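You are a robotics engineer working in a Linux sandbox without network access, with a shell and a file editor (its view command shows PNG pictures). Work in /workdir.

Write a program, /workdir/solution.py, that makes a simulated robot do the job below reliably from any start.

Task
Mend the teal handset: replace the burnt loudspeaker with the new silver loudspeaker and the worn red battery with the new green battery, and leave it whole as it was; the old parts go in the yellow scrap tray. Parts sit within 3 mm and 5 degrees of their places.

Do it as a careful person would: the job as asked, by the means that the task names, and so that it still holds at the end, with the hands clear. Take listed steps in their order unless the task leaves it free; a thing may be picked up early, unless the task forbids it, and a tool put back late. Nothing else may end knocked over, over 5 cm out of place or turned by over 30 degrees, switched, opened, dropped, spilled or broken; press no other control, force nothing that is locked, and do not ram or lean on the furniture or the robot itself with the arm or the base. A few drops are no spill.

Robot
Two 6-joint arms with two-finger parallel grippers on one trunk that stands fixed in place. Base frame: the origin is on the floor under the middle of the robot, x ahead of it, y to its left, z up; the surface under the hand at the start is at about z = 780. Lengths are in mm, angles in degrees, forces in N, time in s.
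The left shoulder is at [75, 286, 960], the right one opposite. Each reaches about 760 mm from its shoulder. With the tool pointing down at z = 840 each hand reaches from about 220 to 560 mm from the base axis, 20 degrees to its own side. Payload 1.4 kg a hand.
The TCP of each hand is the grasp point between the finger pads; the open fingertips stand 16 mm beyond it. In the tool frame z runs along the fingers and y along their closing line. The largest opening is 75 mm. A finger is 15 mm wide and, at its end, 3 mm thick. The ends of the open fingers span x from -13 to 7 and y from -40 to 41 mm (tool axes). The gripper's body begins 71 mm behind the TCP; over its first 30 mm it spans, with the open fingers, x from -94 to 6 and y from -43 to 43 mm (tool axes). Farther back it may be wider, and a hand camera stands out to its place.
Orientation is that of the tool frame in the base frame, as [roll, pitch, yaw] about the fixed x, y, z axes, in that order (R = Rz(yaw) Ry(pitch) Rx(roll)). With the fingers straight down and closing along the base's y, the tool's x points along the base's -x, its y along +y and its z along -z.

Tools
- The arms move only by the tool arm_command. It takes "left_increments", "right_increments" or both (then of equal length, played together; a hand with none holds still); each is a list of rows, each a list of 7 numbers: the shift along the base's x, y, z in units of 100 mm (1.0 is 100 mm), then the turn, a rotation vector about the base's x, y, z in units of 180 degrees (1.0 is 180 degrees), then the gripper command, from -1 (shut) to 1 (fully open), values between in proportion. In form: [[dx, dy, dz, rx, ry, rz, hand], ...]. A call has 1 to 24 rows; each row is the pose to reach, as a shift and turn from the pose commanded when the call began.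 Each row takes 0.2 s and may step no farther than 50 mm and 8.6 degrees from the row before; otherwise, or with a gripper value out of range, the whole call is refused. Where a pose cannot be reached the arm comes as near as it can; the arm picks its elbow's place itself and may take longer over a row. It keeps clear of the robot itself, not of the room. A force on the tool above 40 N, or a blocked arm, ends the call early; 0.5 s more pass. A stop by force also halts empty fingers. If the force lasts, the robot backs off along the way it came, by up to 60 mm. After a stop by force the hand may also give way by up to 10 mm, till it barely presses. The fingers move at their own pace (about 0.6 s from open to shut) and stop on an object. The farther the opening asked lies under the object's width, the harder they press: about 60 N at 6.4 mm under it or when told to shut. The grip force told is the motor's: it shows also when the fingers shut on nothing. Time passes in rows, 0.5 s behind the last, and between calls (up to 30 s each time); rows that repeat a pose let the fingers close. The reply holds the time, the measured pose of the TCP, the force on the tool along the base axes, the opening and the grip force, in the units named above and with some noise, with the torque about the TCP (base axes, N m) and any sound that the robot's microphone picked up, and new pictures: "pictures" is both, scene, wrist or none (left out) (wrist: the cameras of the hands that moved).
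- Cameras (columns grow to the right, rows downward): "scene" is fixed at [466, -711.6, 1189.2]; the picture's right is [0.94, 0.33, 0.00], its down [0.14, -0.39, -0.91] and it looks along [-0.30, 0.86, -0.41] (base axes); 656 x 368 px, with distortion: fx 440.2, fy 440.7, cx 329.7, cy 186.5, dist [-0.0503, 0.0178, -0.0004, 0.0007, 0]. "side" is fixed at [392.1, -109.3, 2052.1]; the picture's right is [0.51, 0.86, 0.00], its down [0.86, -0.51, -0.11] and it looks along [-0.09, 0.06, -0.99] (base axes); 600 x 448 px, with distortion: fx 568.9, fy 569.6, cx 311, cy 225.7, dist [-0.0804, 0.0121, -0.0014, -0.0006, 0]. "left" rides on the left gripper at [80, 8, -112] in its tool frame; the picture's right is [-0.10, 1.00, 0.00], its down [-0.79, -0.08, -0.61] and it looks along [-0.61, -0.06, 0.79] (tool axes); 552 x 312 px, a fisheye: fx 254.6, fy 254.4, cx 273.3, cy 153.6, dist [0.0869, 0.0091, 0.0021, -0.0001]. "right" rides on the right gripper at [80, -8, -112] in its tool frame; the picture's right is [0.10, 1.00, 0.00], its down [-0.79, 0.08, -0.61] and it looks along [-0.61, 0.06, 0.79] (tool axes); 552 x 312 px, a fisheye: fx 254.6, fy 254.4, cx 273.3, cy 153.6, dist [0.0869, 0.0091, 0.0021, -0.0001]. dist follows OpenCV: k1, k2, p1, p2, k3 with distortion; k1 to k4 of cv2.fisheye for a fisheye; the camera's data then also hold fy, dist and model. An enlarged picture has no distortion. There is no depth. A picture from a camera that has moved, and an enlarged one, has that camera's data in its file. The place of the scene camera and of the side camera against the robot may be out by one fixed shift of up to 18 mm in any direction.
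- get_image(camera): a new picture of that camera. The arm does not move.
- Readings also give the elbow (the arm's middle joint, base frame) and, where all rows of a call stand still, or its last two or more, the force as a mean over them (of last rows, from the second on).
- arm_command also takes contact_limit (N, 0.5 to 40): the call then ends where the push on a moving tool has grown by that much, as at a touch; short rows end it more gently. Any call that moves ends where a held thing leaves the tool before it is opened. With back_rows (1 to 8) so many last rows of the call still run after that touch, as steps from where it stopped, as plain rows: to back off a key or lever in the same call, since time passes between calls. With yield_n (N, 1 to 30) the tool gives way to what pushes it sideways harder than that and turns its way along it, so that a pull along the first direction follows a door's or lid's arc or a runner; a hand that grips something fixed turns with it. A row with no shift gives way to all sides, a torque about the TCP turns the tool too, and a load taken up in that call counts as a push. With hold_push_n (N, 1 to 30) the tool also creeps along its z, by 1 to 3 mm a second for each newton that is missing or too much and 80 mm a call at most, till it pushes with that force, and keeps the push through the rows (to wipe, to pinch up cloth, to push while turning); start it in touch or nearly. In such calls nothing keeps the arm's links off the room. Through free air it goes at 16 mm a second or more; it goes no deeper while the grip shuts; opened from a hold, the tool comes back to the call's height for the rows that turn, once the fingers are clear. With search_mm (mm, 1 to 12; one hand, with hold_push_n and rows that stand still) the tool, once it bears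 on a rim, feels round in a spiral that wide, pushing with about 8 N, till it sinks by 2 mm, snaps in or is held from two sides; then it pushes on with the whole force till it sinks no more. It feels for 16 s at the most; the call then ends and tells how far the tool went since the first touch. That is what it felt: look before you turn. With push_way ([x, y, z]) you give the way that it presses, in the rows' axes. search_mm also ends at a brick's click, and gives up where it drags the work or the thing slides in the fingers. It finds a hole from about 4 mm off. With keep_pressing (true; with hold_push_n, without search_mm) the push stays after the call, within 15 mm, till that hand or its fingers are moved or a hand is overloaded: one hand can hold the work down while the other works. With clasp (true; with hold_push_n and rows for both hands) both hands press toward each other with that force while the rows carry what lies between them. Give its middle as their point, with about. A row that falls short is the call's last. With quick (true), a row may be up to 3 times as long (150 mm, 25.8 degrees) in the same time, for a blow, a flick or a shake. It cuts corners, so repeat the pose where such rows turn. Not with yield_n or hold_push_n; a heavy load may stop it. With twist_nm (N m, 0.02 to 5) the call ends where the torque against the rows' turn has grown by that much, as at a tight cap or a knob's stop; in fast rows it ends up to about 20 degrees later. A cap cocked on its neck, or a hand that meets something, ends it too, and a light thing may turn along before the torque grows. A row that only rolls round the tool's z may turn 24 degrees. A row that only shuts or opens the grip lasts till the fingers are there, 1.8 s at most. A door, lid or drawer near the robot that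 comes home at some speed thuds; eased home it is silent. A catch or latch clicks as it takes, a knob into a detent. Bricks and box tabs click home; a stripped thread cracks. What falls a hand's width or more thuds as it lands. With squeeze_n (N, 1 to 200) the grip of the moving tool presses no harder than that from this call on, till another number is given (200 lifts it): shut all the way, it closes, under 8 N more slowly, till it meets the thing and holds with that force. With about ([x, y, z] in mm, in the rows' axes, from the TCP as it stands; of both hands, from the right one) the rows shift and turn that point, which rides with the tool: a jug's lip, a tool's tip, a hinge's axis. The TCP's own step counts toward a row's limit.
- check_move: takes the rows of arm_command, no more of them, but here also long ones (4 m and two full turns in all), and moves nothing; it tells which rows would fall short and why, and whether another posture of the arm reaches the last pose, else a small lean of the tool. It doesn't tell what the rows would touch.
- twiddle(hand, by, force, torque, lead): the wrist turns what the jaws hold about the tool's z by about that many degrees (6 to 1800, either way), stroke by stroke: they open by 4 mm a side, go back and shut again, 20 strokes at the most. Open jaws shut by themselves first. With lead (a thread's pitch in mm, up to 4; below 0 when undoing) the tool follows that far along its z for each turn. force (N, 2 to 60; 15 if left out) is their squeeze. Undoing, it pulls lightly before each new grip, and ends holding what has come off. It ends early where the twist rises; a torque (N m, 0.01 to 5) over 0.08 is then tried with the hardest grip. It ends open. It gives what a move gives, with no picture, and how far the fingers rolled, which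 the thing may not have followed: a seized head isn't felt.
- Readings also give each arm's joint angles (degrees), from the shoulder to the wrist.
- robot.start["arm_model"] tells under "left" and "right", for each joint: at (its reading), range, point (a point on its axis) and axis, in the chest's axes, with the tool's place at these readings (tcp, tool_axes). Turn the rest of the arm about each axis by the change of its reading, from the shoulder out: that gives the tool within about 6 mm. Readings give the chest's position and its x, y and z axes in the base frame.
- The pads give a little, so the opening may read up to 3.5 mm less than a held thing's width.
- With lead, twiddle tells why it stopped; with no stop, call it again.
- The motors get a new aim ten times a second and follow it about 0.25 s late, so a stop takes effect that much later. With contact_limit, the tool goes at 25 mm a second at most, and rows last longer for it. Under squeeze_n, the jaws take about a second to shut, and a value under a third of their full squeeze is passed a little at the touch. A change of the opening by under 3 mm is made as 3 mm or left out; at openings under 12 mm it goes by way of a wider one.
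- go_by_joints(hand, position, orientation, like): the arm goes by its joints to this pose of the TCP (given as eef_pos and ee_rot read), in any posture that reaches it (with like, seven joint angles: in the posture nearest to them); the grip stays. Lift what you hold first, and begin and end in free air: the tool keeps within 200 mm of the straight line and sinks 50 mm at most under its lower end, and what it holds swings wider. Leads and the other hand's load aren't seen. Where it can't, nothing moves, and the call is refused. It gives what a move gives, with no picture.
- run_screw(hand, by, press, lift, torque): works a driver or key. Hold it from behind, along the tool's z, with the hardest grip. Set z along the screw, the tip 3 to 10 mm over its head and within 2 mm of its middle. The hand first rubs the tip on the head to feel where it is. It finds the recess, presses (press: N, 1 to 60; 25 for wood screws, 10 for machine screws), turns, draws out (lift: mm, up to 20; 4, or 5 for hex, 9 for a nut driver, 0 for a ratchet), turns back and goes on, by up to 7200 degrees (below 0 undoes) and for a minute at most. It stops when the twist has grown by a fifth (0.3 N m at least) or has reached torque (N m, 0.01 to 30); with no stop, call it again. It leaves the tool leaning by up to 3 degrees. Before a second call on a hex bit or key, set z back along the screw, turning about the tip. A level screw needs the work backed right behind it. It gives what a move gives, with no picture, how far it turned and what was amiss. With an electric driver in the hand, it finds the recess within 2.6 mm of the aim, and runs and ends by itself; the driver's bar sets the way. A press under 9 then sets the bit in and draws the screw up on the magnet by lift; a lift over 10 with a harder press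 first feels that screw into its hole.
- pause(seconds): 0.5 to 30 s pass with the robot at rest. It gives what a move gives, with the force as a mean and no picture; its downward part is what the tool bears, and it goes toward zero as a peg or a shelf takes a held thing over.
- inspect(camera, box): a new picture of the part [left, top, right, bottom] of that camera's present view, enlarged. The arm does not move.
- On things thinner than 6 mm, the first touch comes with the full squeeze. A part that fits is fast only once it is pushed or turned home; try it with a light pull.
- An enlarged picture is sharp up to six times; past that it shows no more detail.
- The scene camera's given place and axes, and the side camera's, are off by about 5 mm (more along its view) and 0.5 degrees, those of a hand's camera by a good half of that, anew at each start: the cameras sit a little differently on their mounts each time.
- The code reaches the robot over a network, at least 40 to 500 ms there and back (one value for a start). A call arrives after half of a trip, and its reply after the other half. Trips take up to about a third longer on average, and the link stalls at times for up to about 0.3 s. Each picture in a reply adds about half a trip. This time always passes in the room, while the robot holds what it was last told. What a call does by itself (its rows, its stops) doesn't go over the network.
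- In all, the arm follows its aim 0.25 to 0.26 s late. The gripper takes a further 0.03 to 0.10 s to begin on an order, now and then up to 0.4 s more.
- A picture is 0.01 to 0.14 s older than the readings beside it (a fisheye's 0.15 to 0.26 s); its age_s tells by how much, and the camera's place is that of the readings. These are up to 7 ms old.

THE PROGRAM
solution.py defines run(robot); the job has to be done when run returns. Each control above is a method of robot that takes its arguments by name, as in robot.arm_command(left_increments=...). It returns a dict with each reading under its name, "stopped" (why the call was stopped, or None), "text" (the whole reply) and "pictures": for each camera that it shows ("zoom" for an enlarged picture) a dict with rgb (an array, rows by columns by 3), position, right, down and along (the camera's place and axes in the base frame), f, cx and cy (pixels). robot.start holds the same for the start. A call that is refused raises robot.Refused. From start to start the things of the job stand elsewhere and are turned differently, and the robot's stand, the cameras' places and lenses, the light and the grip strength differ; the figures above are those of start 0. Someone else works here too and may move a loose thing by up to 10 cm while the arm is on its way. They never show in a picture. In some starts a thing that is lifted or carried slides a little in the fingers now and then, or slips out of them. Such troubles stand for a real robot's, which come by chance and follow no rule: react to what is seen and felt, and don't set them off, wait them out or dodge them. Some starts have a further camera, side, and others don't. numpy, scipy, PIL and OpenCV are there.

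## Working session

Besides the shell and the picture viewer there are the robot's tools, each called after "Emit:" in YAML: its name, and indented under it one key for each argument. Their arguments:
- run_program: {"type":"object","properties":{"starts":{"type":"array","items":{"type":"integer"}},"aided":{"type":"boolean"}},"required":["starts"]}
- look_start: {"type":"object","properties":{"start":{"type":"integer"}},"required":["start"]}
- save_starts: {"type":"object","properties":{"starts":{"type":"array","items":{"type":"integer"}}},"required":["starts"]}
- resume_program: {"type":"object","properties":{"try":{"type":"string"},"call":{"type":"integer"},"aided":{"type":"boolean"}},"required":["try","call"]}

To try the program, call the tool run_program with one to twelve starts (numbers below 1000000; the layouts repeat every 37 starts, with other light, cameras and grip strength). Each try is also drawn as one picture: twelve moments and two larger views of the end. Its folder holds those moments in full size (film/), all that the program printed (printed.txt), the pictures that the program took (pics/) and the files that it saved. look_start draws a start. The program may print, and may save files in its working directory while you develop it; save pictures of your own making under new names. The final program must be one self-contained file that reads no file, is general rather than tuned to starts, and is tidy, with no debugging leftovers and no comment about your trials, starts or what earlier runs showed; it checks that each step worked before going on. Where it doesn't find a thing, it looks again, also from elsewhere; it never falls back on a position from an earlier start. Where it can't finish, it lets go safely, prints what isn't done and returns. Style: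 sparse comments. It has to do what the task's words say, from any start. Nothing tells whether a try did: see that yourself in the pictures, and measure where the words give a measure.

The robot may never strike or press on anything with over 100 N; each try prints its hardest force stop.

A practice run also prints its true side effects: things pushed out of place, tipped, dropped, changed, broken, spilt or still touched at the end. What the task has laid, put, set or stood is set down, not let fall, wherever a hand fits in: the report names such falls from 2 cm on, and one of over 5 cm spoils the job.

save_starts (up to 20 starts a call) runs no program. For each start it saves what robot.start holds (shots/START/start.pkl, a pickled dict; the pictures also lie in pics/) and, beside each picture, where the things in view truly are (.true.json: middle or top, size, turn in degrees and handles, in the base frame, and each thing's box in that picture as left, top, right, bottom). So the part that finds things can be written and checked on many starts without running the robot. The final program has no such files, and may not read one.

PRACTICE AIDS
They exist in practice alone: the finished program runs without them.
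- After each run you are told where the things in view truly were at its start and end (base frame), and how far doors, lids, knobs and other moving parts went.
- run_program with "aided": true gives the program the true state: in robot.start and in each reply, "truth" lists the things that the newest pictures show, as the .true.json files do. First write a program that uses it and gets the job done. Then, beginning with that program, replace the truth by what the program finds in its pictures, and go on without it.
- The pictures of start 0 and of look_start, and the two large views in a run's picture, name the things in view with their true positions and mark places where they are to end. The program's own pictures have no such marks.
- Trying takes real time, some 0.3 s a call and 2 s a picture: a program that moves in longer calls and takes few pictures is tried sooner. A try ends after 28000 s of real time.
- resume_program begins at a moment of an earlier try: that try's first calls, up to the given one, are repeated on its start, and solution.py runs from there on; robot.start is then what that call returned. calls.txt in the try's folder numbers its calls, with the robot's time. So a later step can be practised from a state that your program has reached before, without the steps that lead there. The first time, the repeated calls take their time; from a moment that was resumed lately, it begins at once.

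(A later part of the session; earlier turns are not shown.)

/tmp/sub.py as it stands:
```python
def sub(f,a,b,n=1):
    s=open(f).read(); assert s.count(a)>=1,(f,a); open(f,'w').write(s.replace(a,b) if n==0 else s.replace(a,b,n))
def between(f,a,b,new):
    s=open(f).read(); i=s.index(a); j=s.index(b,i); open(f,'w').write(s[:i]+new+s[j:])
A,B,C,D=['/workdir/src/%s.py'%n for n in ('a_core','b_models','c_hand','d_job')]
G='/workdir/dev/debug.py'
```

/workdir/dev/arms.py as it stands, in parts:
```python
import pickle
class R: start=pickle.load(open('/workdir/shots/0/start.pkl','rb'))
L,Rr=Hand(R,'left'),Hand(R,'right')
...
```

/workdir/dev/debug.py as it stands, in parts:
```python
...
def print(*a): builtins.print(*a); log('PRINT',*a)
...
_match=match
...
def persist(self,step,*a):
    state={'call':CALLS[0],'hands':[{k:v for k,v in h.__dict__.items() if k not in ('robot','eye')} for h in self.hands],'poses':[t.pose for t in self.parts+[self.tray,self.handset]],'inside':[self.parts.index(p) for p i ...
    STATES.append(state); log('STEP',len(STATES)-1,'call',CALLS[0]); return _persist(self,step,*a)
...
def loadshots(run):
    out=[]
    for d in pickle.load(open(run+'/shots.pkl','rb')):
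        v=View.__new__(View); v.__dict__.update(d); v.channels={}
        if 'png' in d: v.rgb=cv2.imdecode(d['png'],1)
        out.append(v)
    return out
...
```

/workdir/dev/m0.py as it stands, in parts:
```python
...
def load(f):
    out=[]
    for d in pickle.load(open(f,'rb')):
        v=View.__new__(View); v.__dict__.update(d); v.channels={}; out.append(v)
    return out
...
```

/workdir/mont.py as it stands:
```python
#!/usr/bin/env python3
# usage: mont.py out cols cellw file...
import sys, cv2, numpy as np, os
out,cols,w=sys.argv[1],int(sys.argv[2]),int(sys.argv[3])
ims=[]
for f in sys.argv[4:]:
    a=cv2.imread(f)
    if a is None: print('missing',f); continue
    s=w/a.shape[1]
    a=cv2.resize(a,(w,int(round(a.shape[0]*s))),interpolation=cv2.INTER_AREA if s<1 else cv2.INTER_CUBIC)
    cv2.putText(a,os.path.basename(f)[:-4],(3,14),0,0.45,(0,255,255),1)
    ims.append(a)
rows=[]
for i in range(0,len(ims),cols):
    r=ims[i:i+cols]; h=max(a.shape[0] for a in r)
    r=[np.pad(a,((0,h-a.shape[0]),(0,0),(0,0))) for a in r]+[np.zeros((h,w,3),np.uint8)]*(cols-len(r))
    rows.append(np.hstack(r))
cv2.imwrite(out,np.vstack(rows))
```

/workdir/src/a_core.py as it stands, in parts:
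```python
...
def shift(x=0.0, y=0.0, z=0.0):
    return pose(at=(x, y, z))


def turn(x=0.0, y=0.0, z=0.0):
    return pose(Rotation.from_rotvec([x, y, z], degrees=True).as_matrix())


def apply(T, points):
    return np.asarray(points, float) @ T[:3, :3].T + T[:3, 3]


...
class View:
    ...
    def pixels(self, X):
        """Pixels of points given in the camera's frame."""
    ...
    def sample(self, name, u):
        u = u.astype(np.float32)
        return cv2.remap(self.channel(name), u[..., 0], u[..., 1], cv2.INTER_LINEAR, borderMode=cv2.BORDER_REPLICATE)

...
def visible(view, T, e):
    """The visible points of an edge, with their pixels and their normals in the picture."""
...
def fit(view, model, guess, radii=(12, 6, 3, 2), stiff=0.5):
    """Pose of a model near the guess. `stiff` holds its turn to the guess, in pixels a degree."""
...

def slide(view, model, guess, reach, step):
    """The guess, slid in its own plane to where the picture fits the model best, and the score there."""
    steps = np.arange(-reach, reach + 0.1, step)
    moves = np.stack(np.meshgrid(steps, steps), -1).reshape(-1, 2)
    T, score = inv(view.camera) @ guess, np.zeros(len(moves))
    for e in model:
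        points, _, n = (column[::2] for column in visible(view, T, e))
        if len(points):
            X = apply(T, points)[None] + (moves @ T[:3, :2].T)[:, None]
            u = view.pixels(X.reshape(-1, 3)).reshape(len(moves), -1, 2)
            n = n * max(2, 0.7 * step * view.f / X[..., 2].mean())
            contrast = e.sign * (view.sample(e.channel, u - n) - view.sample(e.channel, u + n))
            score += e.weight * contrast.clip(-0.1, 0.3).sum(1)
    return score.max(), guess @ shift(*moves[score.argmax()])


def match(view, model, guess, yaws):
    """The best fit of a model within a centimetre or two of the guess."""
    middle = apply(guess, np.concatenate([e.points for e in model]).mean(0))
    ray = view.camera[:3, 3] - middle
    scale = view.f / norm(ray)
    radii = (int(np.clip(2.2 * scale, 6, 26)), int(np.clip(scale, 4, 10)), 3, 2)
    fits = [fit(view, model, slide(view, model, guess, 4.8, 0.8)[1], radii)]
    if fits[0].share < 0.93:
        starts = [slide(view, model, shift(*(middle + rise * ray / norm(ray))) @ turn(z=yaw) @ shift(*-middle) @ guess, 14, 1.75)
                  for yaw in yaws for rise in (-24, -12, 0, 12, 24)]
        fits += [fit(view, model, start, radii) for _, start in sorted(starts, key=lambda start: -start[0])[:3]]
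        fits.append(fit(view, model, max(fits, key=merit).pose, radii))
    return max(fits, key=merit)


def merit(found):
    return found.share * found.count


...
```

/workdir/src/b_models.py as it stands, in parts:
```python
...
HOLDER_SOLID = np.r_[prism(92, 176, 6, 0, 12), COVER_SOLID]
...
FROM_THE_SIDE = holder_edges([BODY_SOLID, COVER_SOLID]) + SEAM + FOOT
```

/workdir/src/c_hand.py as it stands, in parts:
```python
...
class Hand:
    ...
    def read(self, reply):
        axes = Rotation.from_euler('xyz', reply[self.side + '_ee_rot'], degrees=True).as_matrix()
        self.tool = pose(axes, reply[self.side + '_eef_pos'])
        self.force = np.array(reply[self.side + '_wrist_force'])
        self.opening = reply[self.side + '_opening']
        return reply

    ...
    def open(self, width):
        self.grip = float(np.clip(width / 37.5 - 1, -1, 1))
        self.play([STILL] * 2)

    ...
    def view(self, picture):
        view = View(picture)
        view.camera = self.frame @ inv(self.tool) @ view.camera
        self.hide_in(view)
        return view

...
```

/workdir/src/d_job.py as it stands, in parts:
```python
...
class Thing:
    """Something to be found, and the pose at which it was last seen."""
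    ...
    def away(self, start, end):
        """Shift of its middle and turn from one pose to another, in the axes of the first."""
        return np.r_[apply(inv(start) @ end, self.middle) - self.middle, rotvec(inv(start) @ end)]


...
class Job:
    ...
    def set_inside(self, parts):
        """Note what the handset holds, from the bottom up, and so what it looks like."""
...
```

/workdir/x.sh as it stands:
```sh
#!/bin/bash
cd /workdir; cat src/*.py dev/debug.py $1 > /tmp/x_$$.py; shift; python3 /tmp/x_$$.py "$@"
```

Emit:
run_program:
  starts: [1,7,10,11,12,13,14,15,22]

```text
start 1: the program ran to its end; ended at 522 s after 515 calls; force stops 0; side effects: none; picture: runs/042_start1/film.png
truly, at the start (base frame, mm): silver loudspeaker middle [569.0, -84.0, 797.0], turned -102.0 degrees; green battery middle [557.0, -141.0, 797.0], turned -102.0 degrees; teal handset middle [510.0, 100.0, 797.0], turned -90.0 degrees; inner frame middle [510.0, 100.0, 805.0], turned -90.0 degrees; teal cover middle [510.0, 100.0, 809.0], turned -90.0 degrees; yellow scrap tray top [505.0, 290.0, 784.0], turned -90.0 degrees; yellow scrap tray middle [505.0, 290.0, 790.0], turned -90.0 degrees; steel phone holder middle [510.0, 100.0, 789.0], turned -90.0 degrees; spares block middle [555.0, -118.0, 787.0], turned -102.0 degrees; soldering iron middle [665.0, 226.0, 811.0], turned 0.0 degrees; speaker board middle [625.0, 100.0, 781.0], turned -90.0 degrees; iron rest middle [665.0, 235.0, 800.0], turned -90.0 degrees
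truly, at the end (base frame, mm): silver loudspeaker middle [508.0, 142.0, 800.0], turned -92.0 degrees; green battery middle [507.0, 91.0, 806.0], turned -90.0 degrees; teal handset middle [508.0, 100.0, 797.0], turned -90.0 degrees; inner frame middle [508.0, 100.0, 805.0], turned -90.0 degrees; teal cover middle [508.0, 100.0, 809.0], turned -90.0 degrees; burnt loudspeaker middle [505.0, 332.0, 787.0], turned -90.0 degrees; worn red battery middle [506.0, 277.0, 787.0], turned -90.0 degrees; yellow scrap tray top [505.0, 290.0, 784.0], turned -90.0 degrees; yellow scrap tray middle [505.0, 290.0, 790.0], turned -90.0 degrees; iron cord middle [652.0, 498.0, 786.0]
truly, parts that move: station heat knob turns from -120 (shut) to 120 (open) degrees: -120 at the start, -120 to -120 on the way, -120 at the end; top drawer slides from 0 (shut) to 273 (open) mm: 0 at the start, 0 to 0 on the way, 0 at the end
Trying again: the holder was not made out.
Trying again: the fingers did not get round the silver loudspeaker.
Trying again: the silver loudspeaker does not lie in its seat.
Trying again: the inner frame is not where it was.
Trying again: the inner frame has been moved.
The handset is mended and the old parts are in the scrap tray.

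start 7: the program ran to its end; ended at 540 s after 458 calls; force stops 0; side effects: none; picture: runs/042_start7/film.png
truly, at the start (base frame, mm): silver loudspeaker middle [410.0, -139.0, 797.0], turned -104.0 degrees; green battery middle [396.0, -195.0, 797.0], turned -104.0 degrees; teal handset middle [410.0, 50.0, 797.0], turned -90.0 degrees; inner frame middle [410.0, 50.0, 805.0], turned -90.0 degrees; teal cover middle [410.0, 50.0, 809.0], turned -90.0 degrees; yellow scrap tray top [405.0, 240.0, 784.0], turned -90.0 degrees; steel phone holder middle [410.0, 50.0, 789.0], turned -90.0 degrees; yellow scrap tray middle [405.0, 240.0, 790.0], turned -90.0 degrees; spares block middle [396.0, -173.0, 787.0], turned -104.0 degrees; speaker board middle [525.0, 50.0, 781.0], turned -90.0 degrees; soldering iron middle [565.0, 176.0, 811.0], turned 0.0 degrees; iron rest middle [565.0, 185.0, 800.0], turned -90.0 degrees
truly, at the end (base frame, mm): silver loudspeaker middle [410.0, 91.0, 800.0], turned -88.0 degrees; green battery middle [410.0, 40.0, 806.0], turned -90.0 degrees; teal handset middle [410.0, 49.0, 797.0], turned -90.0 degrees; inner frame middle [410.0, 49.0, 805.0], turned -90.0 degrees; teal cover middle [410.0, 49.0, 809.0], turned -90.0 degrees; burnt loudspeaker middle [406.0, 282.0, 787.0], turned -90.0 degrees; worn red battery middle [405.0, 225.0, 787.0], turned -90.0 degrees; yellow scrap tray top [405.0, 240.0, 784.0], turned -90.0 degrees; yellow scrap tray middle [405.0, 240.0, 790.0], turned -90.0 degrees; iron cord middle [552.0, 448.0, 786.0]; spares block middle [396.0, -173.0, 787.0], turned -104.0 degrees; SIM adapter middle [632.0, 473.0, 781.0], turned 4.0 degrees; soldering iron middle [565.0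, 176.0, 811.0], turned 0.0 degrees; plastic card middle [666.0, 506.0, 780.0], turned -178.0 degrees; iron rest middle [565.0, 185.0, 800.0], turned -90.0 degrees
truly, parts that move: top drawer slides from 0 (shut) to 273 (open) mm: 0 at the start, 0 to 0 on the way, 0 at the end
Trying again: the fingers did not get round the handset.
Trying again: the silver loudspeaker does not lie in its seat.
Trying again: the grip on the silver loudspeaker was not right.
The handset is mended and the old parts are in the scrap tray.

start 10: the program ran to its end; ended at 450 s after 321 calls; force stops 0; side effects: none; picture: runs/042_start10/film.png
truly, at the start (base frame, mm): silver loudspeaker middle [314.0, -173.0, 797.0], turned -105.0 degrees; green battery middle [300.0, -229.0, 797.0], turned -105.0 degrees; teal handset middle [360.0, 0.0, 797.0], turned -90.0 degrees; inner frame middle [360.0, 0.0, 805.0], turned -90.0 degrees; teal cover middle [360.0, 0.0, 809.0], turned -90.0 degrees; yellow scrap tray top [355.0, 190.0, 784.0], turned -90.0 degrees; spares block middle [299.0, -206.0, 787.0], turned -105.0 degrees; yellow scrap tray middle [355.0, 190.0, 790.0], turned -90.0 degrees; steel phone holder middle [360.0, 0.0, 789.0], turned -90.0 degrees; soldering iron middle [515.0, 126.0, 811.0], turned 0.0 degrees; iron rest middle [515.0, 135.0, 800.0], turned -90.0 degrees; speaker board middle [475.0, 0.0, 781.0], turned -90.0 degrees; brass wool middle [625.0, 100.0, 794.0]; brass wool pot middle [625.0, 100.0, 795.0], turned -90.0 degrees; iron cord middle [502.0, 398.0, 786.0]; screw dish middle [645.0, 200.0, 787.0], turned -90.0 degrees
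truly, at the end (base frame, mm): silver loudspeaker middle [360.0, 41.0, 800.0], turned -90.0 degrees; green battery middle [360.0, -10.0, 806.0], turned -90.0 degrees; teal handset middle [360.0, -1.0, 797.0], turned -90.0 degrees; inner frame middle [360.0, -1.0, 805.0], turned -90.0 degrees; teal cover middle [360.0, -1.0, 809.0], turned -90.0 degrees; burnt loudspeaker middle [355.0, 232.0, 787.0], turned -90.0 degrees; worn red battery middle [356.0, 174.0, 787.0], turned -90.0 degrees; yellow scrap tray top [355.0, 190.0, 784.0], turned -90.0 degrees; iron cord middle [502.0, 398.0, 786.0]; spares block middle [299.0, -206.0, 787.0], turned -105.0 degrees; yellow scrap tray middle [355.0, 190.0, 790.0], turned -90.0 degrees; SIM adapter middle [582.0, 423.0, 781.0], turned 4.0 degrees; plastic card middle [616.0, 456.0, 780.0], turned -178.0 degrees; sticker film middle [628.0, 504.0, 781.0], turned -166.0 degrees; soldering station middle [638.0, 394.0, 805.0], turned -148.0 degrees; SIM adapter middle [646.0, 546.0, 780.0], turned -147.0 degrees
truly, parts that move: station heat knob turns from -120 (shut) to 120 (open) degrees: -120 at the start, -120 to -120 on the way, -120 at the end
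The handset is mended and the old parts are in the scrap tray.

start 11: the program ran to its end; ended at 424 s after 377 calls; force stops 0; side effects: none; picture: runs/042_start11/film.png
truly, at the start (base frame, mm): silver loudspeaker middle [489.0, -123.0, 797.0], turned -82.0 degrees; green battery middle [496.0, -181.0, 797.0], turned -82.0 degrees; teal handset middle [460.0, 50.0, 797.0], turned -90.0 degrees; inner frame middle [460.0, 50.0, 805.0], turned -90.0 degrees; teal cover middle [460.0, 50.0, 809.0], turned -90.0 degrees; yellow scrap tray top [455.0, 240.0, 784.0], turned -90.0 degrees; steel phone holder middle [460.0, 50.0, 789.0], turned -90.0 degrees; yellow scrap tray middle [455.0, 240.0, 790.0], turned -90.0 degrees; speaker board middle [575.0, 50.0, 781.0], turned -90.0 degrees; spares block middle [488.0, -160.0, 787.0], turned -82.0 degrees; soldering iron middle [615.0, 176.0, 811.0], turned 0.0 degrees; iron rest middle [615.0, 185.0, 800.0], turned -90.0 degrees
truly, at the end (base frame, mm): silver loudspeaker middle [460.0, 91.0, 800.0], turned -90.0 degrees; green battery middle [460.0, 40.0, 806.0], turned -90.0 degrees; teal handset middle [460.0, 49.0, 797.0], turned -90.0 degrees; inner frame middle [460.0, 49.0, 805.0], turned -90.0 degrees; teal cover middle [460.0, 49.0, 809.0], turned -90.0 degrees; burnt loudspeaker middle [456.0, 284.0, 787.0], turned -90.0 degrees; worn red battery middle [456.0, 226.0, 787.0], turned -90.0 degrees; yellow scrap tray top [455.0, 240.0, 784.0], turned -90.0 degrees; yellow scrap tray middle [455.0, 240.0, 790.0], turned -90.0 degrees; iron cord middle [602.0, 448.0, 786.0]; spares block middle [488.0, -160.0, 787.0], turned -82.0 degrees
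The handset is mended and the old parts are in the scrap tray.

start 12: the program crashed; ended at 175 s after 126 calls; force stops 0; side effects: none; picture: runs/042_start12/film.png
truly, at the start (base frame, mm): silver loudspeaker middle [442.0, -59.0, 797.0], turned -65.0 degrees; green battery middle [466.0, -112.0, 797.0], turned -65.0 degrees; teal handset middle [460.0, 100.0, 797.0], turned -90.0 degrees; inner frame middle [460.0, 100.0, 805.0], turned -90.0 degrees; teal cover middle [460.0, 100.0, 809.0], turned -90.0 degrees; yellow scrap tray top [455.0, 290.0, 784.0], turned -90.0 degrees; yellow scrap tray middle [455.0, 290.0, 790.0], turned -90.0 degrees; steel phone holder middle [460.0, 100.0, 789.0], turned -90.0 degrees; soldering iron middle [615.0, 226.0, 811.0], turned 0.0 degrees; speaker board middle [575.0, 100.0, 781.0], turned -90.0 degrees; iron rest middle [615.0, 235.0, 800.0], turned -90.0 degrees; spares block middle [452.0, -94.0, 787.0], turned -65.0 degrees; iron cord middle [602.0, 498.0, 786.0]
truly, at the end (base frame, mm): silver loudspeaker middle [442.0, -59.0, 797.0], turned -65.0 degrees; green battery middle [466.0, -112.0, 797.0], turned -65.0 degrees; teal handset middle [459.0, 98.0, 797.0], turned -90.0 degrees; inner frame middle [459.0, 98.0, 805.0], turned -90.0 degrees; teal cover middle [459.0, 98.0, 809.0], turned -90.0 degrees; yellow scrap tray top [455.0, 290.0, 784.0], turned -90.0 degrees; yellow scrap tray middle [455.0, 290.0, 790.0], turned -90.0 degrees; iron cord middle [602.0, 498.0, 786.0]; soldering iron middle [615.0, 226.0, 811.0], turned 0.0 degrees
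Trying again: the holder was not made out.
Trying again: the holder was not made out.
Trying again: the holder was not made out.
Trying again: the holder was not made out.
Trying again: the holder was not made out.
Stopped, as it failed 5 times. Not done: take the cover off; scrap the red battery; take the inner frame off; scrap the burnt loudspeaker; fit the silver loudspeaker; fit the inner frame; fit the green battery; fit the cover; check that the red battery is still in the tray; check that the burnt loudspeaker is still in the tray.
Traceback (most recent call last):
  File "solution.py", line 1222, in run
    finally: log('real time',time.time()-t,'calls',CALLS[0],'pictures',len(SHOTS)); dump()
                                                                                    ~~~~^^
  File "solution.py", line 1190, in dump
    pickle.dump(out,open('shots.pkl','wb')); pickle.dump(STATES,open('states.pkl','wb'))
                                             ~~~~~~~~~~~^^^^^^^^^^^^^^^^^^^^^^^^^^^^^^^^
_pickle.PicklingError: Can't pickle <class '<run_path>.Part'>: import of module '<run_path>' failed

start 13: the program ran to its end; ended at 870 s after 805 calls; force stops 0; side effects: none; picture: runs/042_start13/film.png
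truly, at the start (base frame, mm): silver loudspeaker middle [538.0, -230.0, 797.0], turned -84.0 degrees; green battery middle [545.0, -288.0, 797.0], turned -84.0 degrees; teal handset middle [460.0, -50.0, 797.0], turned -90.0 degrees; inner frame middle [460.0, -50.0, 805.0], turned -90.0 degrees; teal cover middle [460.0, -50.0, 809.0], turned -90.0 degrees; yellow scrap tray top [455.0, 140.0, 784.0], turned -90.0 degrees; steel phone holder middle [460.0, -50.0, 789.0], turned -90.0 degrees; yellow scrap tray middle [455.0, 140.0, 790.0], turned -90.0 degrees; spares block middle [536.0, -266.0, 787.0], turned -84.0 degrees; speaker board middle [575.0, -50.0, 781.0], turned -90.0 degrees; soldering iron middle [615.0, 76.0, 811.0], turned 0.0 degrees; iron rest middle [615.0, 85.0, 800.0], turned -90.0 degrees
truly, at the end (base frame, mm): silver loudspeaker middle [460.0, -7.0, 800.0], turned -103.0 degrees; green battery middle [460.0, -58.0, 806.0], turned -90.0 degrees; teal handset middle [460.0, -49.0, 797.0], turned -90.0 degrees; inner frame middle [460.0, -49.0, 805.0], turned -90.0 degrees; teal cover middle [460.0, -68.0, 811.0], turned -90.0 degrees; burnt loudspeaker middle [454.0, 185.0, 787.0], turned -90.0 degrees; worn red battery middle [454.0, 126.0, 787.0], turned -90.0 degrees; yellow scrap tray top [455.0, 140.0, 784.0], turned -90.0 degrees; spares block middle [536.0, -266.0, 787.0], turned -84.0 degrees; iron cord middle [602.0, 348.0, 786.0]; yellow scrap tray middle [455.0, 140.0, 790.0], turned -90.0 degrees
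truly, parts that move: station heat knob turns from -120 (shut) to 120 (open) degrees: -120 at the start, -120 to -120 on the way, -120 at the end; top drawer slides from 0 (shut) to 273 (open) mm: 0 at the start, 0 to 0 on the way, 0 at the end
Trying again: the burnt loudspeaker is not where it was.
Trying again: the silver loudspeaker does not lie in its seat.
Trying again: the cover did not go in.
Trying again: the cover did not go in.
Trying again: the cover did not go in.
Trying again: the cover does not lie in its seat.
Trying again: the handset is not where it was.
Stopped, as it failed 5 times. Not done: fit the cover; check that the red battery is still in the tray; check that the burnt loudspeaker is still in the tray.

start 14: the program ran to its end; ended at 583 s after 381 calls; force stops 0; side effects: none; picture: runs/042_start14/film.png
truly, at the start (base frame, mm): silver loudspeaker middle [429.0, -60.0, 797.0], turned -103.0 degrees; green battery middle [416.0, -117.0, 797.0], turned -103.0 degrees; teal handset middle [360.0, 100.0, 797.0], turned -90.0 degrees; inner frame middle [360.0, 100.0, 805.0], turned -90.0 degrees; teal cover middle [360.0, 100.0, 809.0], turned -90.0 degrees; yellow scrap tray top [355.0, 290.0, 784.0], turned -90.0 degrees; yellow scrap tray middle [355.0, 290.0, 790.0], turned -90.0 degrees; soldering iron middle [515.0, 226.0, 811.0], turned 0.0 degrees; steel phone holder middle [360.0, 100.0, 789.0], turned -90.0 degrees; iron rest middle [515.0, 235.0, 800.0], turned -90.0 degrees; speaker board middle [475.0, 100.0, 781.0], turned -90.0 degrees; iron cord middle [502.0, 498.0, 786.0]; brass wool middle [625.0, 200.0, 794.0]; brass wool pot middle [625.0, 200.0, 795.0], turned -90.0 degrees;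 screw dish middle [645.0, 300.0, 787.0], turned -90.0 degrees; spares block middle [415.0, -94.0, 787.0], turned -103.0 degrees
truly, at the end (base frame, mm): silver loudspeaker middle [359.0, 140.0, 800.0], turned -91.0 degrees; green battery middle [359.0, 89.0, 806.0], turned -90.0 degrees; teal handset middle [359.0, 98.0, 797.0], turned -90.0 degrees; inner frame middle [359.0, 98.0, 805.0], turned -90.0 degrees; teal cover middle [359.0, 98.0, 809.0], turned -90.0 degrees; burnt loudspeaker middle [356.0, 331.0, 787.0], turned -90.0 degrees; worn red battery middle [355.0, 274.0, 787.0], turned -90.0 degrees; yellow scrap tray top [355.0, 290.0, 784.0], turned -90.0 degrees; yellow scrap tray middle [355.0, 290.0, 790.0], turned -90.0 degrees; iron cord middle [502.0, 498.0, 786.0]; soldering iron middle [515.0, 226.0, 811.0], turned 0.0 degrees; iron rest middle [515.0, 235.0, 800.0], turned -90.0 degrees; soldering station middle [638.0, 494.0, 805.0], turned -148.0 degrees; sticker film middle [628.0, 604.0, 781.0], turned -166.0 degrees; steel phone holder middle [359.0, 98.0, 789.0], turned -90.0 degrees; spares block middle [415.0, -94.0, 787.0], turned -103.0 degrees
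Trying again: the cover is not where it was.
Trying again: the cover has been moved.
The handset is mended and the old parts are in the scrap tray.

start 15: the program ran to its end; ended at 369 s after 383 calls; force stops 0; side effects: none; picture: runs/042_start15/film.png
truly, at the start (base frame, mm): silver loudspeaker middle [537.0, -236.0, 797.0], turned -86.0 degrees; green battery middle [542.0, -294.0, 797.0], turned -86.0 degrees; teal handset middle [460.0, -50.0, 797.0], turned -90.0 degrees; inner frame middle [460.0, -50.0, 805.0], turned -90.0 degrees; teal cover middle [460.0, -50.0, 809.0], turned -90.0 degrees; yellow scrap tray top [455.0, 140.0, 784.0], turned -90.0 degrees; yellow scrap tray middle [455.0, 140.0, 790.0], turned -90.0 degrees; steel phone holder middle [460.0, -50.0, 789.0], turned -90.0 degrees; soldering iron middle [615.0, 76.0, 811.0], turned 0.0 degrees; speaker board middle [575.0, -50.0, 781.0], turned -90.0 degrees; iron rest middle [615.0, 85.0, 800.0], turned -90.0 degrees; spares block middle [534.0, -272.0, 787.0], turned -86.0 degrees
truly, at the end (base frame, mm): silver loudspeaker middle [460.0, -6.0, 800.0], turned -90.0 degrees; green battery middle [460.0, -58.0, 806.0], turned -90.0 degrees; teal handset middle [460.0, -48.0, 797.0], turned -90.0 degrees; inner frame middle [460.0, -48.0, 805.0], turned -90.0 degrees; teal cover middle [460.0, -48.0, 809.0], turned -90.0 degrees; burnt loudspeaker middle [454.0, 180.0, 787.0], turned -88.0 degrees; worn red battery middle [457.0, 124.0, 787.0], turned -90.0 degrees; yellow scrap tray top [455.0, 140.0, 784.0], turned -90.0 degrees; spares block middle [534.0, -272.0, 787.0], turned -86.0 degrees; iron cord middle [602.0, 348.0, 786.0]; yellow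 scrap tray middle [455.0, 140.0, 790.0], turned -90.0 degrees
truly, parts that move: top drawer slides from 0 (shut) to 273 (open) mm: 0 at the start, 0 to 0 on the way, 0 at the end
The handset is mended and the old parts are in the scrap tray.

start 22: the simulator could not run this start; take another
```

```bash
cd /workdir && grep -A3 "hold_down" runs/042_start12/log.txt runs/042_start1/log.txt | cut -c1-220 | head -30; grep -h -A3 "hold_down" runs/042_*/log.txt | grep "see v" | cut -c1-150; ls runs/042_start12 | tr '\n' ' '
```

```text
runs/042_start12/log.txt:  * hold_down c35 right 16
runs/042_start12/log.txt-        c36 r t51 n17 [  90.4  548.1 -108.5] -> [351.9  77.   81.4] F [-0.5 -2.1  1.5] op 0.0 q127/-25
runs/042_start12/log.txt-      see v12 c37 r holder 0.36 67 at [477.61 116.03   0.08] [-0.05 -0.83 -5.44] moved [ 24.91  11.41 -13.88]
runs/042_start12/log.txt-PRINT Trying again: the holder was not made out.
--
runs/042_start12/log.txt:  * hold_down c57 right 16
runs/042_start12/log.txt-        c58 r t80 n17 [  90.1  547.4 -108.2] -> [351.4  75.5  83.4] F [-1.  -2.1  1.3] op 0.0 q127/-25
runs/042_start12/log.txt-      see v18 c59 r holder 0.42 69 at [471.24 103.16  10.05] [ 0.45 -0.73 -5.14] moved [18.91 -1.69 -4.  ]
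runs/042_start12/log.txt-PRINT Trying again: the holder was not made out.
--
runs/042_start12/log.txt:  * hold_down c78 right 16
runs/042_start12/log.txt-        c79 r t108 n17 [  90.1  547.6 -108.2] -> [353.6  75.9  82.3] F [-0.7 -3.8  1.6] op 0.0 q127/-24
runs/042_start12/log.txt-      see v24 c80 r holder 0.45 70 at [470.77 103.3   10.7 ] [ 0.7  -0.91 -4.95] moved [18.43 -1.57 -3.35]
runs/042_start12/log.txt-PRINT Trying again: the holder was not made out.
--
runs/042_start12/log.txt:  * hold_down c98 right 16
runs/042_start12/log.txt-        c99 r t135 n17 [  90.   547.4 -108.3] -> [353.4  75.5  82.3] F [-0.3 -0.8  1. ] op 0.0 q127/-25
runs/042_start12/log.txt-      see v29 c100 r holder 0.48 77 at [470.51 107.59  11.57] [ 1.23 -0.77 -4.69] moved [18.04  2.7  -2.45]
runs/042_start12/log.txt-PRINT Trying again: the holder was not made out.
--
runs/042_start12/log.txt:  * hold_down c119 right 16
runs/042_start12/log.txt-        c120 r t164 n17 [  90.   547.7 -108.2] -> [353.1  75.   82.4] F [-0.9 -1.4  1.6] op 0.0 q127/-25
runs/042_start12/log.txt-      see v35 c121 r holder 0.48 76 at [470.41 107.77  10.86] [ 0.74 -0.66 -4.91] moved [17.94  2.88 -3.16]
runs/042_start12/log.txt-PRINT Trying again: the holder was not made out.
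--
runs/042_start1/log.txt:  * hold_down c38 right 16
runs/042_start1/log.txt-        c39 r t44 n17 [ 143.3  547.2 -108.2] -> [404.9  72.8  80. ] F [-2.  -2.5  1.6] op 0.0 q120/-22
runs/042_start1/log.txt-      see v13 c40 r holder 1.00 158 at [515.57 106.05  25.  ] [ 1.96 -2.54 -2.06] moved [11.68 -0.15 11.09]
runs/042_start1/log.txt-        c41 r t45 n2 [ 52.5  33.3 -29.5] -> [457.2 106.8  47.9] F [-2.4 -2.9  1.4] op 0.0 q106/-27
--
      see v13 c40 r holder 1.00 158 at [515.57 106.05  25.  ] [ 1.96 -2.54 -2.06] moved [11.68 -0.15 11.09]
      see v30 c116 r holder 0.43 79 at [524.09 118.03   9.92] [ 2.05 -2.24 -1.84] moved [19.69 12.36 -4.46]
      see v35 c138 r holder 1.00 159 at [512.1  104.49  24.84] [ 1.94 -1.88 -2.04] moved [ 8.07 -1.5  10.46]
      see v29 c86 r holder 0.99 159 at [346.47   0.51  13.8 ] [ 2.7   0.13 -3.03] moved [ 1.31 -0.55  0.65]
      see v16 c42 r holder 0.99 218 at [461.31  52.43   8.09] [-0.97 -0.09  0.56] moved [ 1.28 -3.58 -5.07]
      see v32 c116 r holder 1.00 236 at [460.72  52.2    7.69] [-1.   -0.13  0.61] moved [ 0.59 -3.3  -5.45]
      see v12 c37 r holder 0.36 67 at [477.61 116.03   0.08] [-0.05 -0.83 -5.44] moved [ 24.91  11.41 -13.88]
      see v18 c59 r holder 0.42 69 at [471.24 103.16  10.05] [ 0.45 -0.73 -5.14] moved [18.91 -1.69 -4.  ]
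      see v24 c80 r holder 0.45 70 at [470.77 103.3   10.7 ] [ 0.7  -0.91 -4.95] moved [18.43 -1.57 -3.35]
      see v29 c100 r holder 0.48 77 at [470.51 107.59  11.57] [ 1.23 -0.77 -4.69] moved [18.04  2.7  -2.45]
      see v35 c121 r holder 0.48 76 at [470.41 107.77  10.86] [ 0.74 -0.66 -4.91] moved [17.94  2.88 -3.16]
      see v16 c46 l holder 1.00 238 at [449.7  -56.47   9.08] [ 1.21 -0.66 -0.71] moved [-2.75  1.31 -3.67]
      see v38 c139 r holder 0.98 167 at [457.16 -57.77  22.48] [ 1.41 -1.54 -2.64] moved [5.33 0.45 8.97]
      see v12 c39 r holder 0.99 173 at [362.87  93.58  17.18] [ 1.86 -0.67 -2.34] moved [0.39 2.59 3.66]
      see v30 c110 r holder 0.99 176 at [361.72  92.78  16.95] [ 1.88 -0.49 -2.46] moved [-1.56  1.56  3.56]
      see v38 c115 r holder 1.00 222 at [450.14 -48.57  15.52] [ 0.23  0.27 -2.38] moved [-0.19  0.54  1.85]
      see v41 c108 l holder 1.00 208 at [405.43 -94.26  11.52] [-0.13 -1.31  0.6 ] moved [ 3.53 -1.73 -1.86]
      see v14 c43 r holder 0.99 173 at [400.99  44.2   21.26] [ 1.88 -0.57 -3.71] moved [ 1.13 -6.76  7.96]
      see v44 c144 r holder 1.00 182 at [401.42  44.8   22.57] [ 2.07 -0.41 -3.52] moved [ 1.78 -5.55  9.69]
calls.txt film film.png log.txt pics printed.txt shots.pkl solution.py states.pkl v012.jpg v018.jpg v022.jpg v023.jpg v024.jpg v028.jpg v029.jpg v032.jpg v033.jpg v034.jpg v035.jpg 
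```

```bash
cd /workdir && python3 mont.py /tmp/m.jpg 3 520 runs/042_start12/v012.jpg runs/042_start12/v018.jpg runs/042_start1/v030.jpg; grep -n "correct\|hold_down" runs/042_start12/log.txt | head -4; sed -n 1,12p runs/042_start12/log.txt | cut -c1-170
```

```text
9:    correct right bend [ 0.81  3.35 -0.4 ] offset [ 0.    0.   -5.44]
27:    correct left bend [-2.77 -0.29  2.23] offset [-13.98   0.62   1.74]
57:  * hold_down c35 right 16
86:  * hold_down c57 right 16
STEP 0 call 0
  * calibrate c0 right
  * find c0 handset 
        c1 l t2 n8 [-64.8 256.2 -31.5] -> [258.6 479.8 186.2] F [-0.6 -1.1 -1.1] op 75.1 q110/72
        c2 r t6 n16 [ 166.   516.4 -117. ] -> [451.7  94.5  99.5] F [-5.  -4.5 -0.7] op 75.1 q54/46
      see v0 c3 r handset 1.00 357 at [462.32 116.05  30.84] [ 2.87 -1.7  -1.86] moved [-3.75  6.06 10.01]
        c4 r t8 n1 [-3.8  7.1 -0.7] -> [448.7 101.4  99.1] F [-3.7 -3.2 -1.1] op 75.1 q51/47
      see v1 c5 r handset 1.00 359 at [460.58 118.11  31.25] [ 2.99 -1.76 -1.69] moved [-1.8   2.02  0.35]
    correct right bend [ 0.81  3.35 -0.4 ] offset [ 0.    0.   -5.44]
        c6 r t11 n7 [  1.2 -53.1 -21.5] -> [449.5  48.   76.6] F [-5.  -4.2  0. ] op 75.1 q56/55
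        c7 r t12 n2 [0. 0. 0.] -> [448.8  48.7  76.7] F [-1.9 -1.3 -0.3] op 24.1 q56/55
      tips v2 0.95 [ 0.64 -0.16 -1.15]
```

View /tmp/m.jpg

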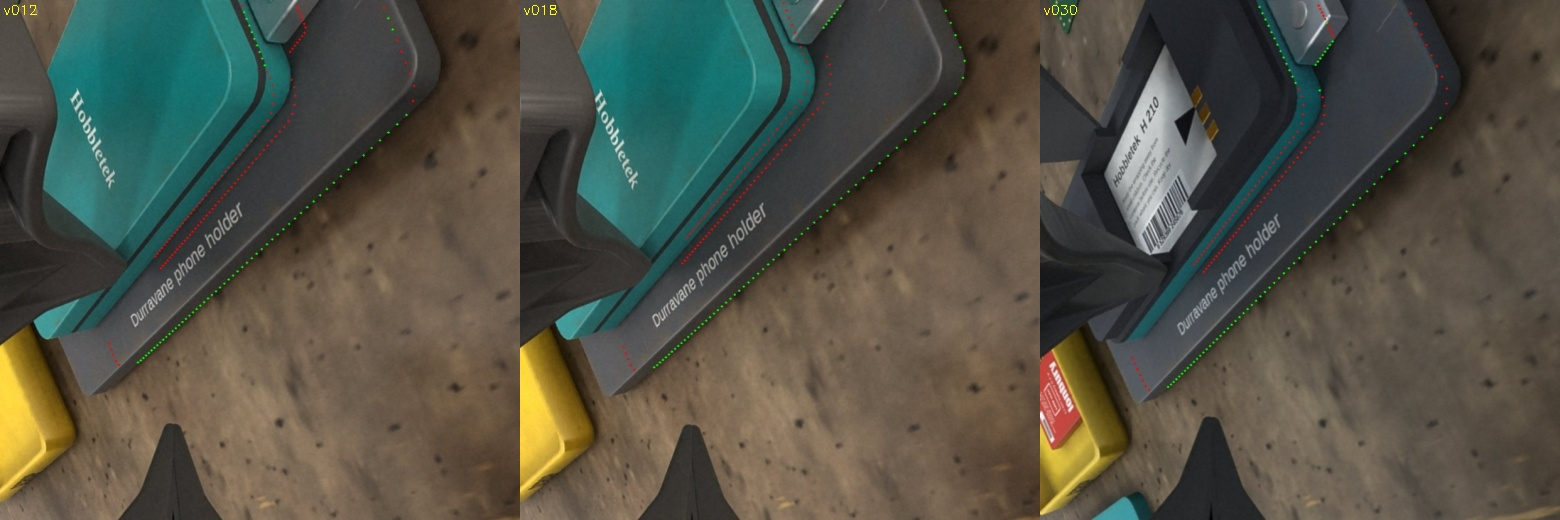

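```bash
cd /workdir && python3 - <<'EOF'
exec(open('/tmp/sub.py').read())
between(A,"def slide(","def merit(",'''def slide(view, model, guess, reach, step):
    """The guess, slid across the picture to where it fits the model best, and the score there."""
    steps = np.arange(-reach, reach + 0.1, step)
    moves = np.stack(np.meshgrid(steps, steps, 0), -1).reshape(-1, 3)
    T, score = inv(view.camera) @ guess, np.zeros(len(moves))
    for e in model:
        points, _, n = (column[::2] for column in visible(view, T, e))
        if len(points):
            X = apply(T, points)[None] + moves[:, None]
            u = view.pixels(X.reshape(-1, 3)).reshape(len(moves), -1, 2)
            n = n * max(2, 0.7 * step * view.f / X[..., 2].mean())
            contrast = e.sign * (view.sample(e.channel, u - n) - view.sample(e.channel, u + n))
            score += e.weight * contrast.clip(-0.1, 0.3).sum(1)
    return score.max(), view.camera @ shift(*moves[score.argmax()]) @ T


def match(view, model, guess, yaws):
    """The best fit of a model within two centimetres or so of the guess."""
    middle = apply(guess, np.concatenate([e.points for e in model]).mean(0))
    ray = view.camera[:3, 3] - middle
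    scale = view.f / norm(ray)
    radii = (int(np.clip(2.2 * scale, 6, 26)), int(np.clip(scale, 4, 10)), 3, 2)
    fits = [fit(view, model, slide(view, model, guess, 4.8, 0.8)[1], radii)]
    if fits[0].share < 0.93:
        starts = [slide(view, model, shift(*(middle + rise * ray / norm(ray))) @ turn(z=yaw) @ shift(*-middle) @ guess, 21, 1.75)
                  for yaw in yaws for rise in (-24, -12, 0, 12, 24)]
        fits += [fit(view, model, start, radii) for _, start in sorted(starts, key=lambda start: -start[0])[:4]]
        fits.append(fit(view, model, max(fits, key=merit).pose, radii))
    return max(fits, key=merit)


''')
sub(G,"if k not in ('robot','eye')}","if k not in ('robot','eye','load')}")
EOF
nproc; cat > dev/reg.py <<'EOF'
# regression of match over saved views: x.sh dev/reg.py 'glob' [thing]
import glob,multiprocessing as mp
class R: start=pickle.load(open('/workdir/shots/0/start.pkl','rb'))
J=Job(R); JOB[0]=None
P={p.name.replace(' ','_'):p for p in J.parts+[J.tray,J.handset]}; P['holder']=Thing('holder',FROM_THE_SIDE,HOLDER_SOLID,None)
def modelof(v):
    J.set_inside([P[n.replace(' ','_')] for n in v.inside]); return P[v.thing]
def one(d):
    out=[]
    for v in loadshots(d):
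        if getattr(v,'fits',None) and hasattr(v,'thing') and (len(sys.argv)<3 or sys.argv[2] in v.thing):
            t=modelof(v); g,(p,s,c)=v.fits[0]; t0=time.process_time()
            r=_match(v,t.edges,g,(-6,-3,0,3,6) if t.ends else (0,))
            out.append((d[5:],v.n,v.thing,s,c,r.share,r.count,t.away(p,r.pose),time.process_time()-t0))
    return out
if 1:
    with mp.Pool(4) as pool: O=sum(pool.map(one,sorted(d for d in glob.glob('runs/'+sys.argv[1]) if os.path.exists(d+'/shots.pkl'))),[])
    builtins.print(len(O),'old ok',sum(o[3]>.72 for o in O),'new ok',sum(o[5]>.72 for o in O),'time',np.mean([o[8] for o in O]),max(o[8] for o in O))
    for o in O:
        if (o[3]>.72)!=(o[5]>.72) or (o[5]>.72 and norm(o[7][:3])>1.2): builtins.print(o[0],o[1],o[2],'%.2f %d -> %.2f %d'%o[3:7],o[7])
EOF
export OMP_NUM_THREADS=1; time ./x.sh dev/reg.py '042_*'
```

```text
2
1344 old ok 1326 new ok 1327 time 0.0759871557336309 0.4619538460000001
042_start1 22 scrap_tray 0.99 93 -> 0.93 71 [ 0.02  5.35 -0.03 -0.05  0.25  0.  ]
042_start1 30 holder 0.43 79 -> 0.98 159 [ -7.56 -11.87  16.96  -0.3   -0.46  -0.17]
042_start1 41 burnt_loudspeaker 1.00 56 -> 0.41 23 [-0.05 -0.47 -0.7  -0.49 -0.17  0.  ]
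042_start10 7 scrap_tray 0.66 85 -> 1.00 111 [ 0.52  5.16  2.59 -3.83 -1.34  0.94]
042_start10 37 burnt_loudspeaker 0.95 53 -> 0.50 28 [-0.03 -0.19 -0.28 -0.12  0.17 -0.  ]
042_start11 3 green_battery 0.29 44 -> 0.99 136 [ 9.03 -1.36  3.41 -2.01  4.12  2.32]
042_start11 9 scrap_tray 0.66 73 -> 0.96 101 [ 2.7  -0.51 -1.47 -0.88 -0.49  0.3 ]
042_start11 11 scrap_tray 0.90 106 -> 0.97 113 [-1.32 -4.95 -5.39  0.74  0.21 -0.11]
042_start11 25 scrap_tray 1.00 87 -> 0.93 69 [-0.03  3.63  0.04 -0.03 -0.15 -0.01]
042_start12 12 holder 0.36 67 -> 0.99 142 [-13.58 -19.73  30.02   3.28  -1.93   1.41]
042_start12 18 holder 0.42 69 -> 0.99 137 [-8.87 -6.8  19.87  2.76 -1.97  1.18]
042_start12 24 holder 0.45 70 -> 0.99 134 [-8.38 -6.72 19.45  2.5  -2.02  0.99]
042_start12 29 holder 0.48 77 -> 0.99 133 [ -8.33 -11.38  19.06   2.07  -2.35   0.82]
042_start12 35 holder 0.48 76 -> 0.99 135 [ -8.42 -11.63  19.31   2.49  -2.35   1.02]
042_start13 0 handset 0.48 199 -> 1.00 301 [ -0.53 -25.9   20.18   4.62   5.13   0.06]
042_start13 29 scrap_tray 1.00 92 -> 0.86 72 [ 0.06  2.8   0.   -0.05  0.41  0.02]
042_start13 64 burnt_loudspeaker 0.75 42 -> 0.64 36 [-0.02 -0.26 -0.27 -0.18  0.22  0.  ]
042_start13 65 burnt_loudspeaker 0.82 46 -> 0.57 32 [-0.02 -0.4  -0.46 -0.12  0.34 -0.  ]
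042_start13 67 scrap_tray 0.87 111 -> 0.84 108 [ 0.18  2.07  0.94 -1.49 -0.55  0.37]
042_start13 170 handset 1.00 59 -> 1.00 59 [ 0.08  3.29  0.34  0.11  0.   -0.05]
042_start13 172 handset 1.00 59 -> 1.00 59 [ 0.05 -3.23  0.33  0.16 -0.   -0.06]
042_start13 174 handset 1.00 58 -> 1.00 58 [ 0.07  2.32  0.28  0.07  0.   -0.05]
042_start13 176 handset 1.00 58 -> 0.98 57 [ 0.07  2.46  0.31  0.1   0.   -0.08]
042_start13 178 handset 1.00 58 -> 1.00 58 [ 0.07  2.46  0.35  0.18  0.   -0.11]
042_start13 184 handset 1.00 58 -> 1.00 59 [ 0.06  2.31  0.33  0.06  0.   -0.02]
042_start13 188 handset 1.00 59 -> 0.97 57 [ 0.07  2.94  0.38  0.14 -0.   -0.06]
042_start13 190 handset 1.00 58 -> 0.97 56 [ 0.08  4.86  0.32  0.16  0.   -0.13]
042_start13 198 handset 1.00 59 -> 0.98 57 [ 0.1   4.61  0.33  0.16 -0.   -0.14]
042_start13 200 handset 1.00 58 -> 0.98 58 [ 0.06 -1.79  0.27  0.05 -0.   -0.06]
042_start13 204 handset 0.98 57 -> 0.98 57 [ 0.07  3.19  0.31  0.14  0.   -0.09]
042_start13 208 handset 0.98 57 -> 0.95 54 [ 0.07  1.67  0.32  0.19  0.   -0.12]
042_start13 219 handset 0.97 57 -> 0.95 57 [ 0.1   3.01  0.36  0.11  0.   -0.1 ]
042_start13 223 handset 0.95 55 -> 0.95 54 [ 0.07 -1.61  0.3   0.14  0.   -0.07]
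042_start13 225 handset 0.95 55 -> 0.93 54 [ 0.1  -3.46  0.36  0.08 -0.   -0.13]
042_start13 227 handset 0.95 57 -> 0.93 54 [ 0.12 -3.91  0.32 -0.04  0.   -0.1 ]
042_start13 229 handset 0.98 57 -> 0.95 55 [ 0.08  2.65  0.35  0.07  0.   -0.04]
042_start13 231 handset 1.00 58 -> 0.97 56 [ 0.09  1.92  0.43  0.2   0.   -0.05]
042_start13 235 handset 0.97 57 -> 0.95 57 [ 0.08  3.32  0.39  0.19 -0.   -0.07]
042_start13 237 handset 0.98 57 -> 0.98 57 [ 0.1   1.59  0.36  0.08  0.   -0.07]
042_start13 241 handset 0.97 56 -> 0.95 55 [ 0.08 -5.35  0.28  0.07  0.   -0.08]
042_start13 243 handset 0.95 55 -> 1.00 57 [ 0.17 19.02  0.59  0.34  0.   -0.14]
042_start13 247 handset 1.00 57 -> 1.00 58 [ 0.09  4.8   0.32 -0.02  0.   -0.06]
042_start13 249 handset 0.97 57 -> 0.98 56 [ 0.06 -1.78  0.24  0.08 -0.   -0.08]
042_start13 251 handset 1.00 58 -> 0.98 56 [ 0.05 -1.68  0.33  0.09  0.   -0.05]
042_start13 257 handset 1.00 57 -> 0.98 56 [ 0.05  3.27  0.24 -0.01  0.    0.  ]
042_start13 266 handset 0.98 57 -> 1.00 58 [ 0.05 -1.94  0.31  0.02 -0.   -0.03]
042_start13 268 handset 0.98 57 -> 0.98 57 [ 0.08  1.25  0.38  0.15 -0.   -0.1 ]
042_start13 276 handset 1.00 57 -> 0.98 57 [ 0.03  2.15  0.15 -0.07 -0.   -0.  ]
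042_start13 280 handset 1.00 57 -> 1.00 57 [ 0.1   3.83  0.29  0.03 -0.   -0.06]
042_start13 282 handset 1.00 57 -> 0.98 58 [ 0.07  3.79  0.3   0.1   0.   -0.09]
042_start13 288 handset 1.00 57 -> 0.98 56 [ 0.08  2.76  0.36  0.2  -0.   -0.08]
042_start13 290 handset 1.00 58 -> 0.98 57 [ 0.1   1.93  0.36  0.06  0.   -0.08]
042_start13 294 handset 0.96 55 -> 1.00 57 [ 0.12 -1.95  0.38  0.22 -0.   -0.16]
042_start13 296 handset 0.97 58 -> 0.95 54 [ 0.1  -4.89  0.31  0.06  0.   -0.1 ]
042_start13 298 handset 0.95 56 -> 0.93 54 [ 0.06 -1.27  0.23 -0.    0.   -0.03]
042_start13 300 handset 0.98 56 -> 0.93 54 [ 0.07 -1.22  0.25 -0.03 -0.   -0.06]
042_start13 308 handset 1.00 59 -> 1.00 58 [ 0.09  4.61  0.37  0.2  -0.   -0.1 ]
042_start13 312 handset 1.00 59 -> 0.98 56 [ 0.07  4.09  0.3  -0.    0.   -0.06]
042_start13 314 handset 1.00 57 -> 0.98 55 [ 0.11  4.87  0.32  0.13  0.   -0.1 ]
042_start13 316 handset 0.93 56 -> 0.95 56 [ 0.04 -2.19  0.25 -0.01 -0.   -0.04]
042_start13 320 handset 0.97 58 -> 0.98 56 [ 0.07 -3.79  0.37  0.34  0.   -0.12]
042_start13 324 handset 1.00 57 -> 1.00 57 [ 0.09  5.87  0.35  0.1  -0.   -0.09]
042_start13 335 handset 0.89 91 -> 0.61 101 [-0.03  9.34  0.47 -0.08 -0.26 -0.01]
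042_start13 338 handset 0.75 91 -> 0.90 88 [ 0.09 -5.84  0.41  0.14  0.2  -0.02]
042_start13 347 handset 0.98 57 -> 0.95 56 [ 0.08  4.69  0.45  0.27  0.   -0.08]
042_start13 353 handset 0.97 57 -> 0.95 56 [ 0.1  -3.85  0.36  0.21  0.   -0.09]
042_start13 357 handset 0.98 58 -> 0.97 57 [ 0.06 -3.62  0.28  0.06  0.   -0.05]
042_start13 365 handset 1.00 57 -> 0.93 54 [ 0.12  4.79  0.36  0.11  0.   -0.07]
042_start13 369 handset 0.98 57 -> 1.00 58 [ 0.05  3.2   0.23  0.03  0.   -0.04]
042_start13 371 handset 0.95 55 -> 0.93 54 [ 0.11 -3.21  0.37  0.04  0.   -0.11]
042_start13 373 handset 0.98 56 -> 0.93 54 [ 0.11 -4.33  0.39  0.13 -0.   -0.1 ]
042_start14 20 scrap_tray 1.00 76 -> 0.96 69 [-0.01  1.54  0.02 -0.03 -0.01  0.  ]
042_start14 36 burnt_loudspeaker 0.86 48 -> 0.46 26 [-0.09 -0.74 -1.02 -0.8   0.76  0.  ]
042_start14 37 burnt_loudspeaker 0.86 48 -> 0.52 29 [-0.03 -0.23 -0.32  0.02  0.16 -0.  ]
042_start15 46 burnt_loudspeaker 0.98 55 -> 0.71 40 [-0.01 -0.5  -0.53 -0.59  0.07  0.  ]
042_start15 48 scrap_tray 0.78 71 -> 0.83 68 [  0.38 -14.15  -1.07   3.39   3.5   -1.55]
042_start15 49 scrap_tray 0.90 115 -> 0.79 101 [-0.13 -1.64 -0.75  1.49  0.38 -0.22]
042_start15 120 handset 1.00 59 -> 0.98 58 [ 0.14 -2.62 -0.14 -0.44 -0.   -0.09]
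042_start15 122 handset 1.00 59 -> 0.98 59 [ 0.15  4.49 -0.13 -0.48  0.   -0.12]
042_start15 128 handset 1.00 60 -> 0.97 57 [ 0.17  5.46 -0.18 -0.42 -0.   -0.15]
042_start15 132 handset 1.00 59 -> 0.93 55 [ 0.15 -3.97 -0.08 -0.44  0.   -0.07]
042_start15 136 handset 1.00 59 -> 0.97 58 [ 0.15  2.   -0.15 -0.47 -0.   -0.11]
042_start15 140 handset 1.00 60 -> 1.00 59 [ 0.16  1.27 -0.12 -0.35 -0.01 -0.12]
042_start15 142 handset 0.98 59 -> 0.95 58 [ 0.17 -1.42 -0.14 -0.47 -0.01 -0.15]
042_start15 144 handset 1.00 60 -> 0.95 56 [ 0.19 19.59 -0.22 -0.38  0.01 -0.12]
042_start15 148 handset 1.00 58 -> 0.95 55 [ 0.17 -1.34 -0.14 -0.39 -0.   -0.15]
042_start7 37 scrap_tray 1.00 89 -> 0.96 72 [-0.05  4.25  0.06 -0.03 -0.38 -0.  ]
042_start7 51 burnt_loudspeaker 0.98 55 -> 0.71 40 [-0.02 -0.28 -0.37 -0.39 -0.42  0.  ]
real	0m52.985s
user	1m42.943s
sys	0m1.660s
```

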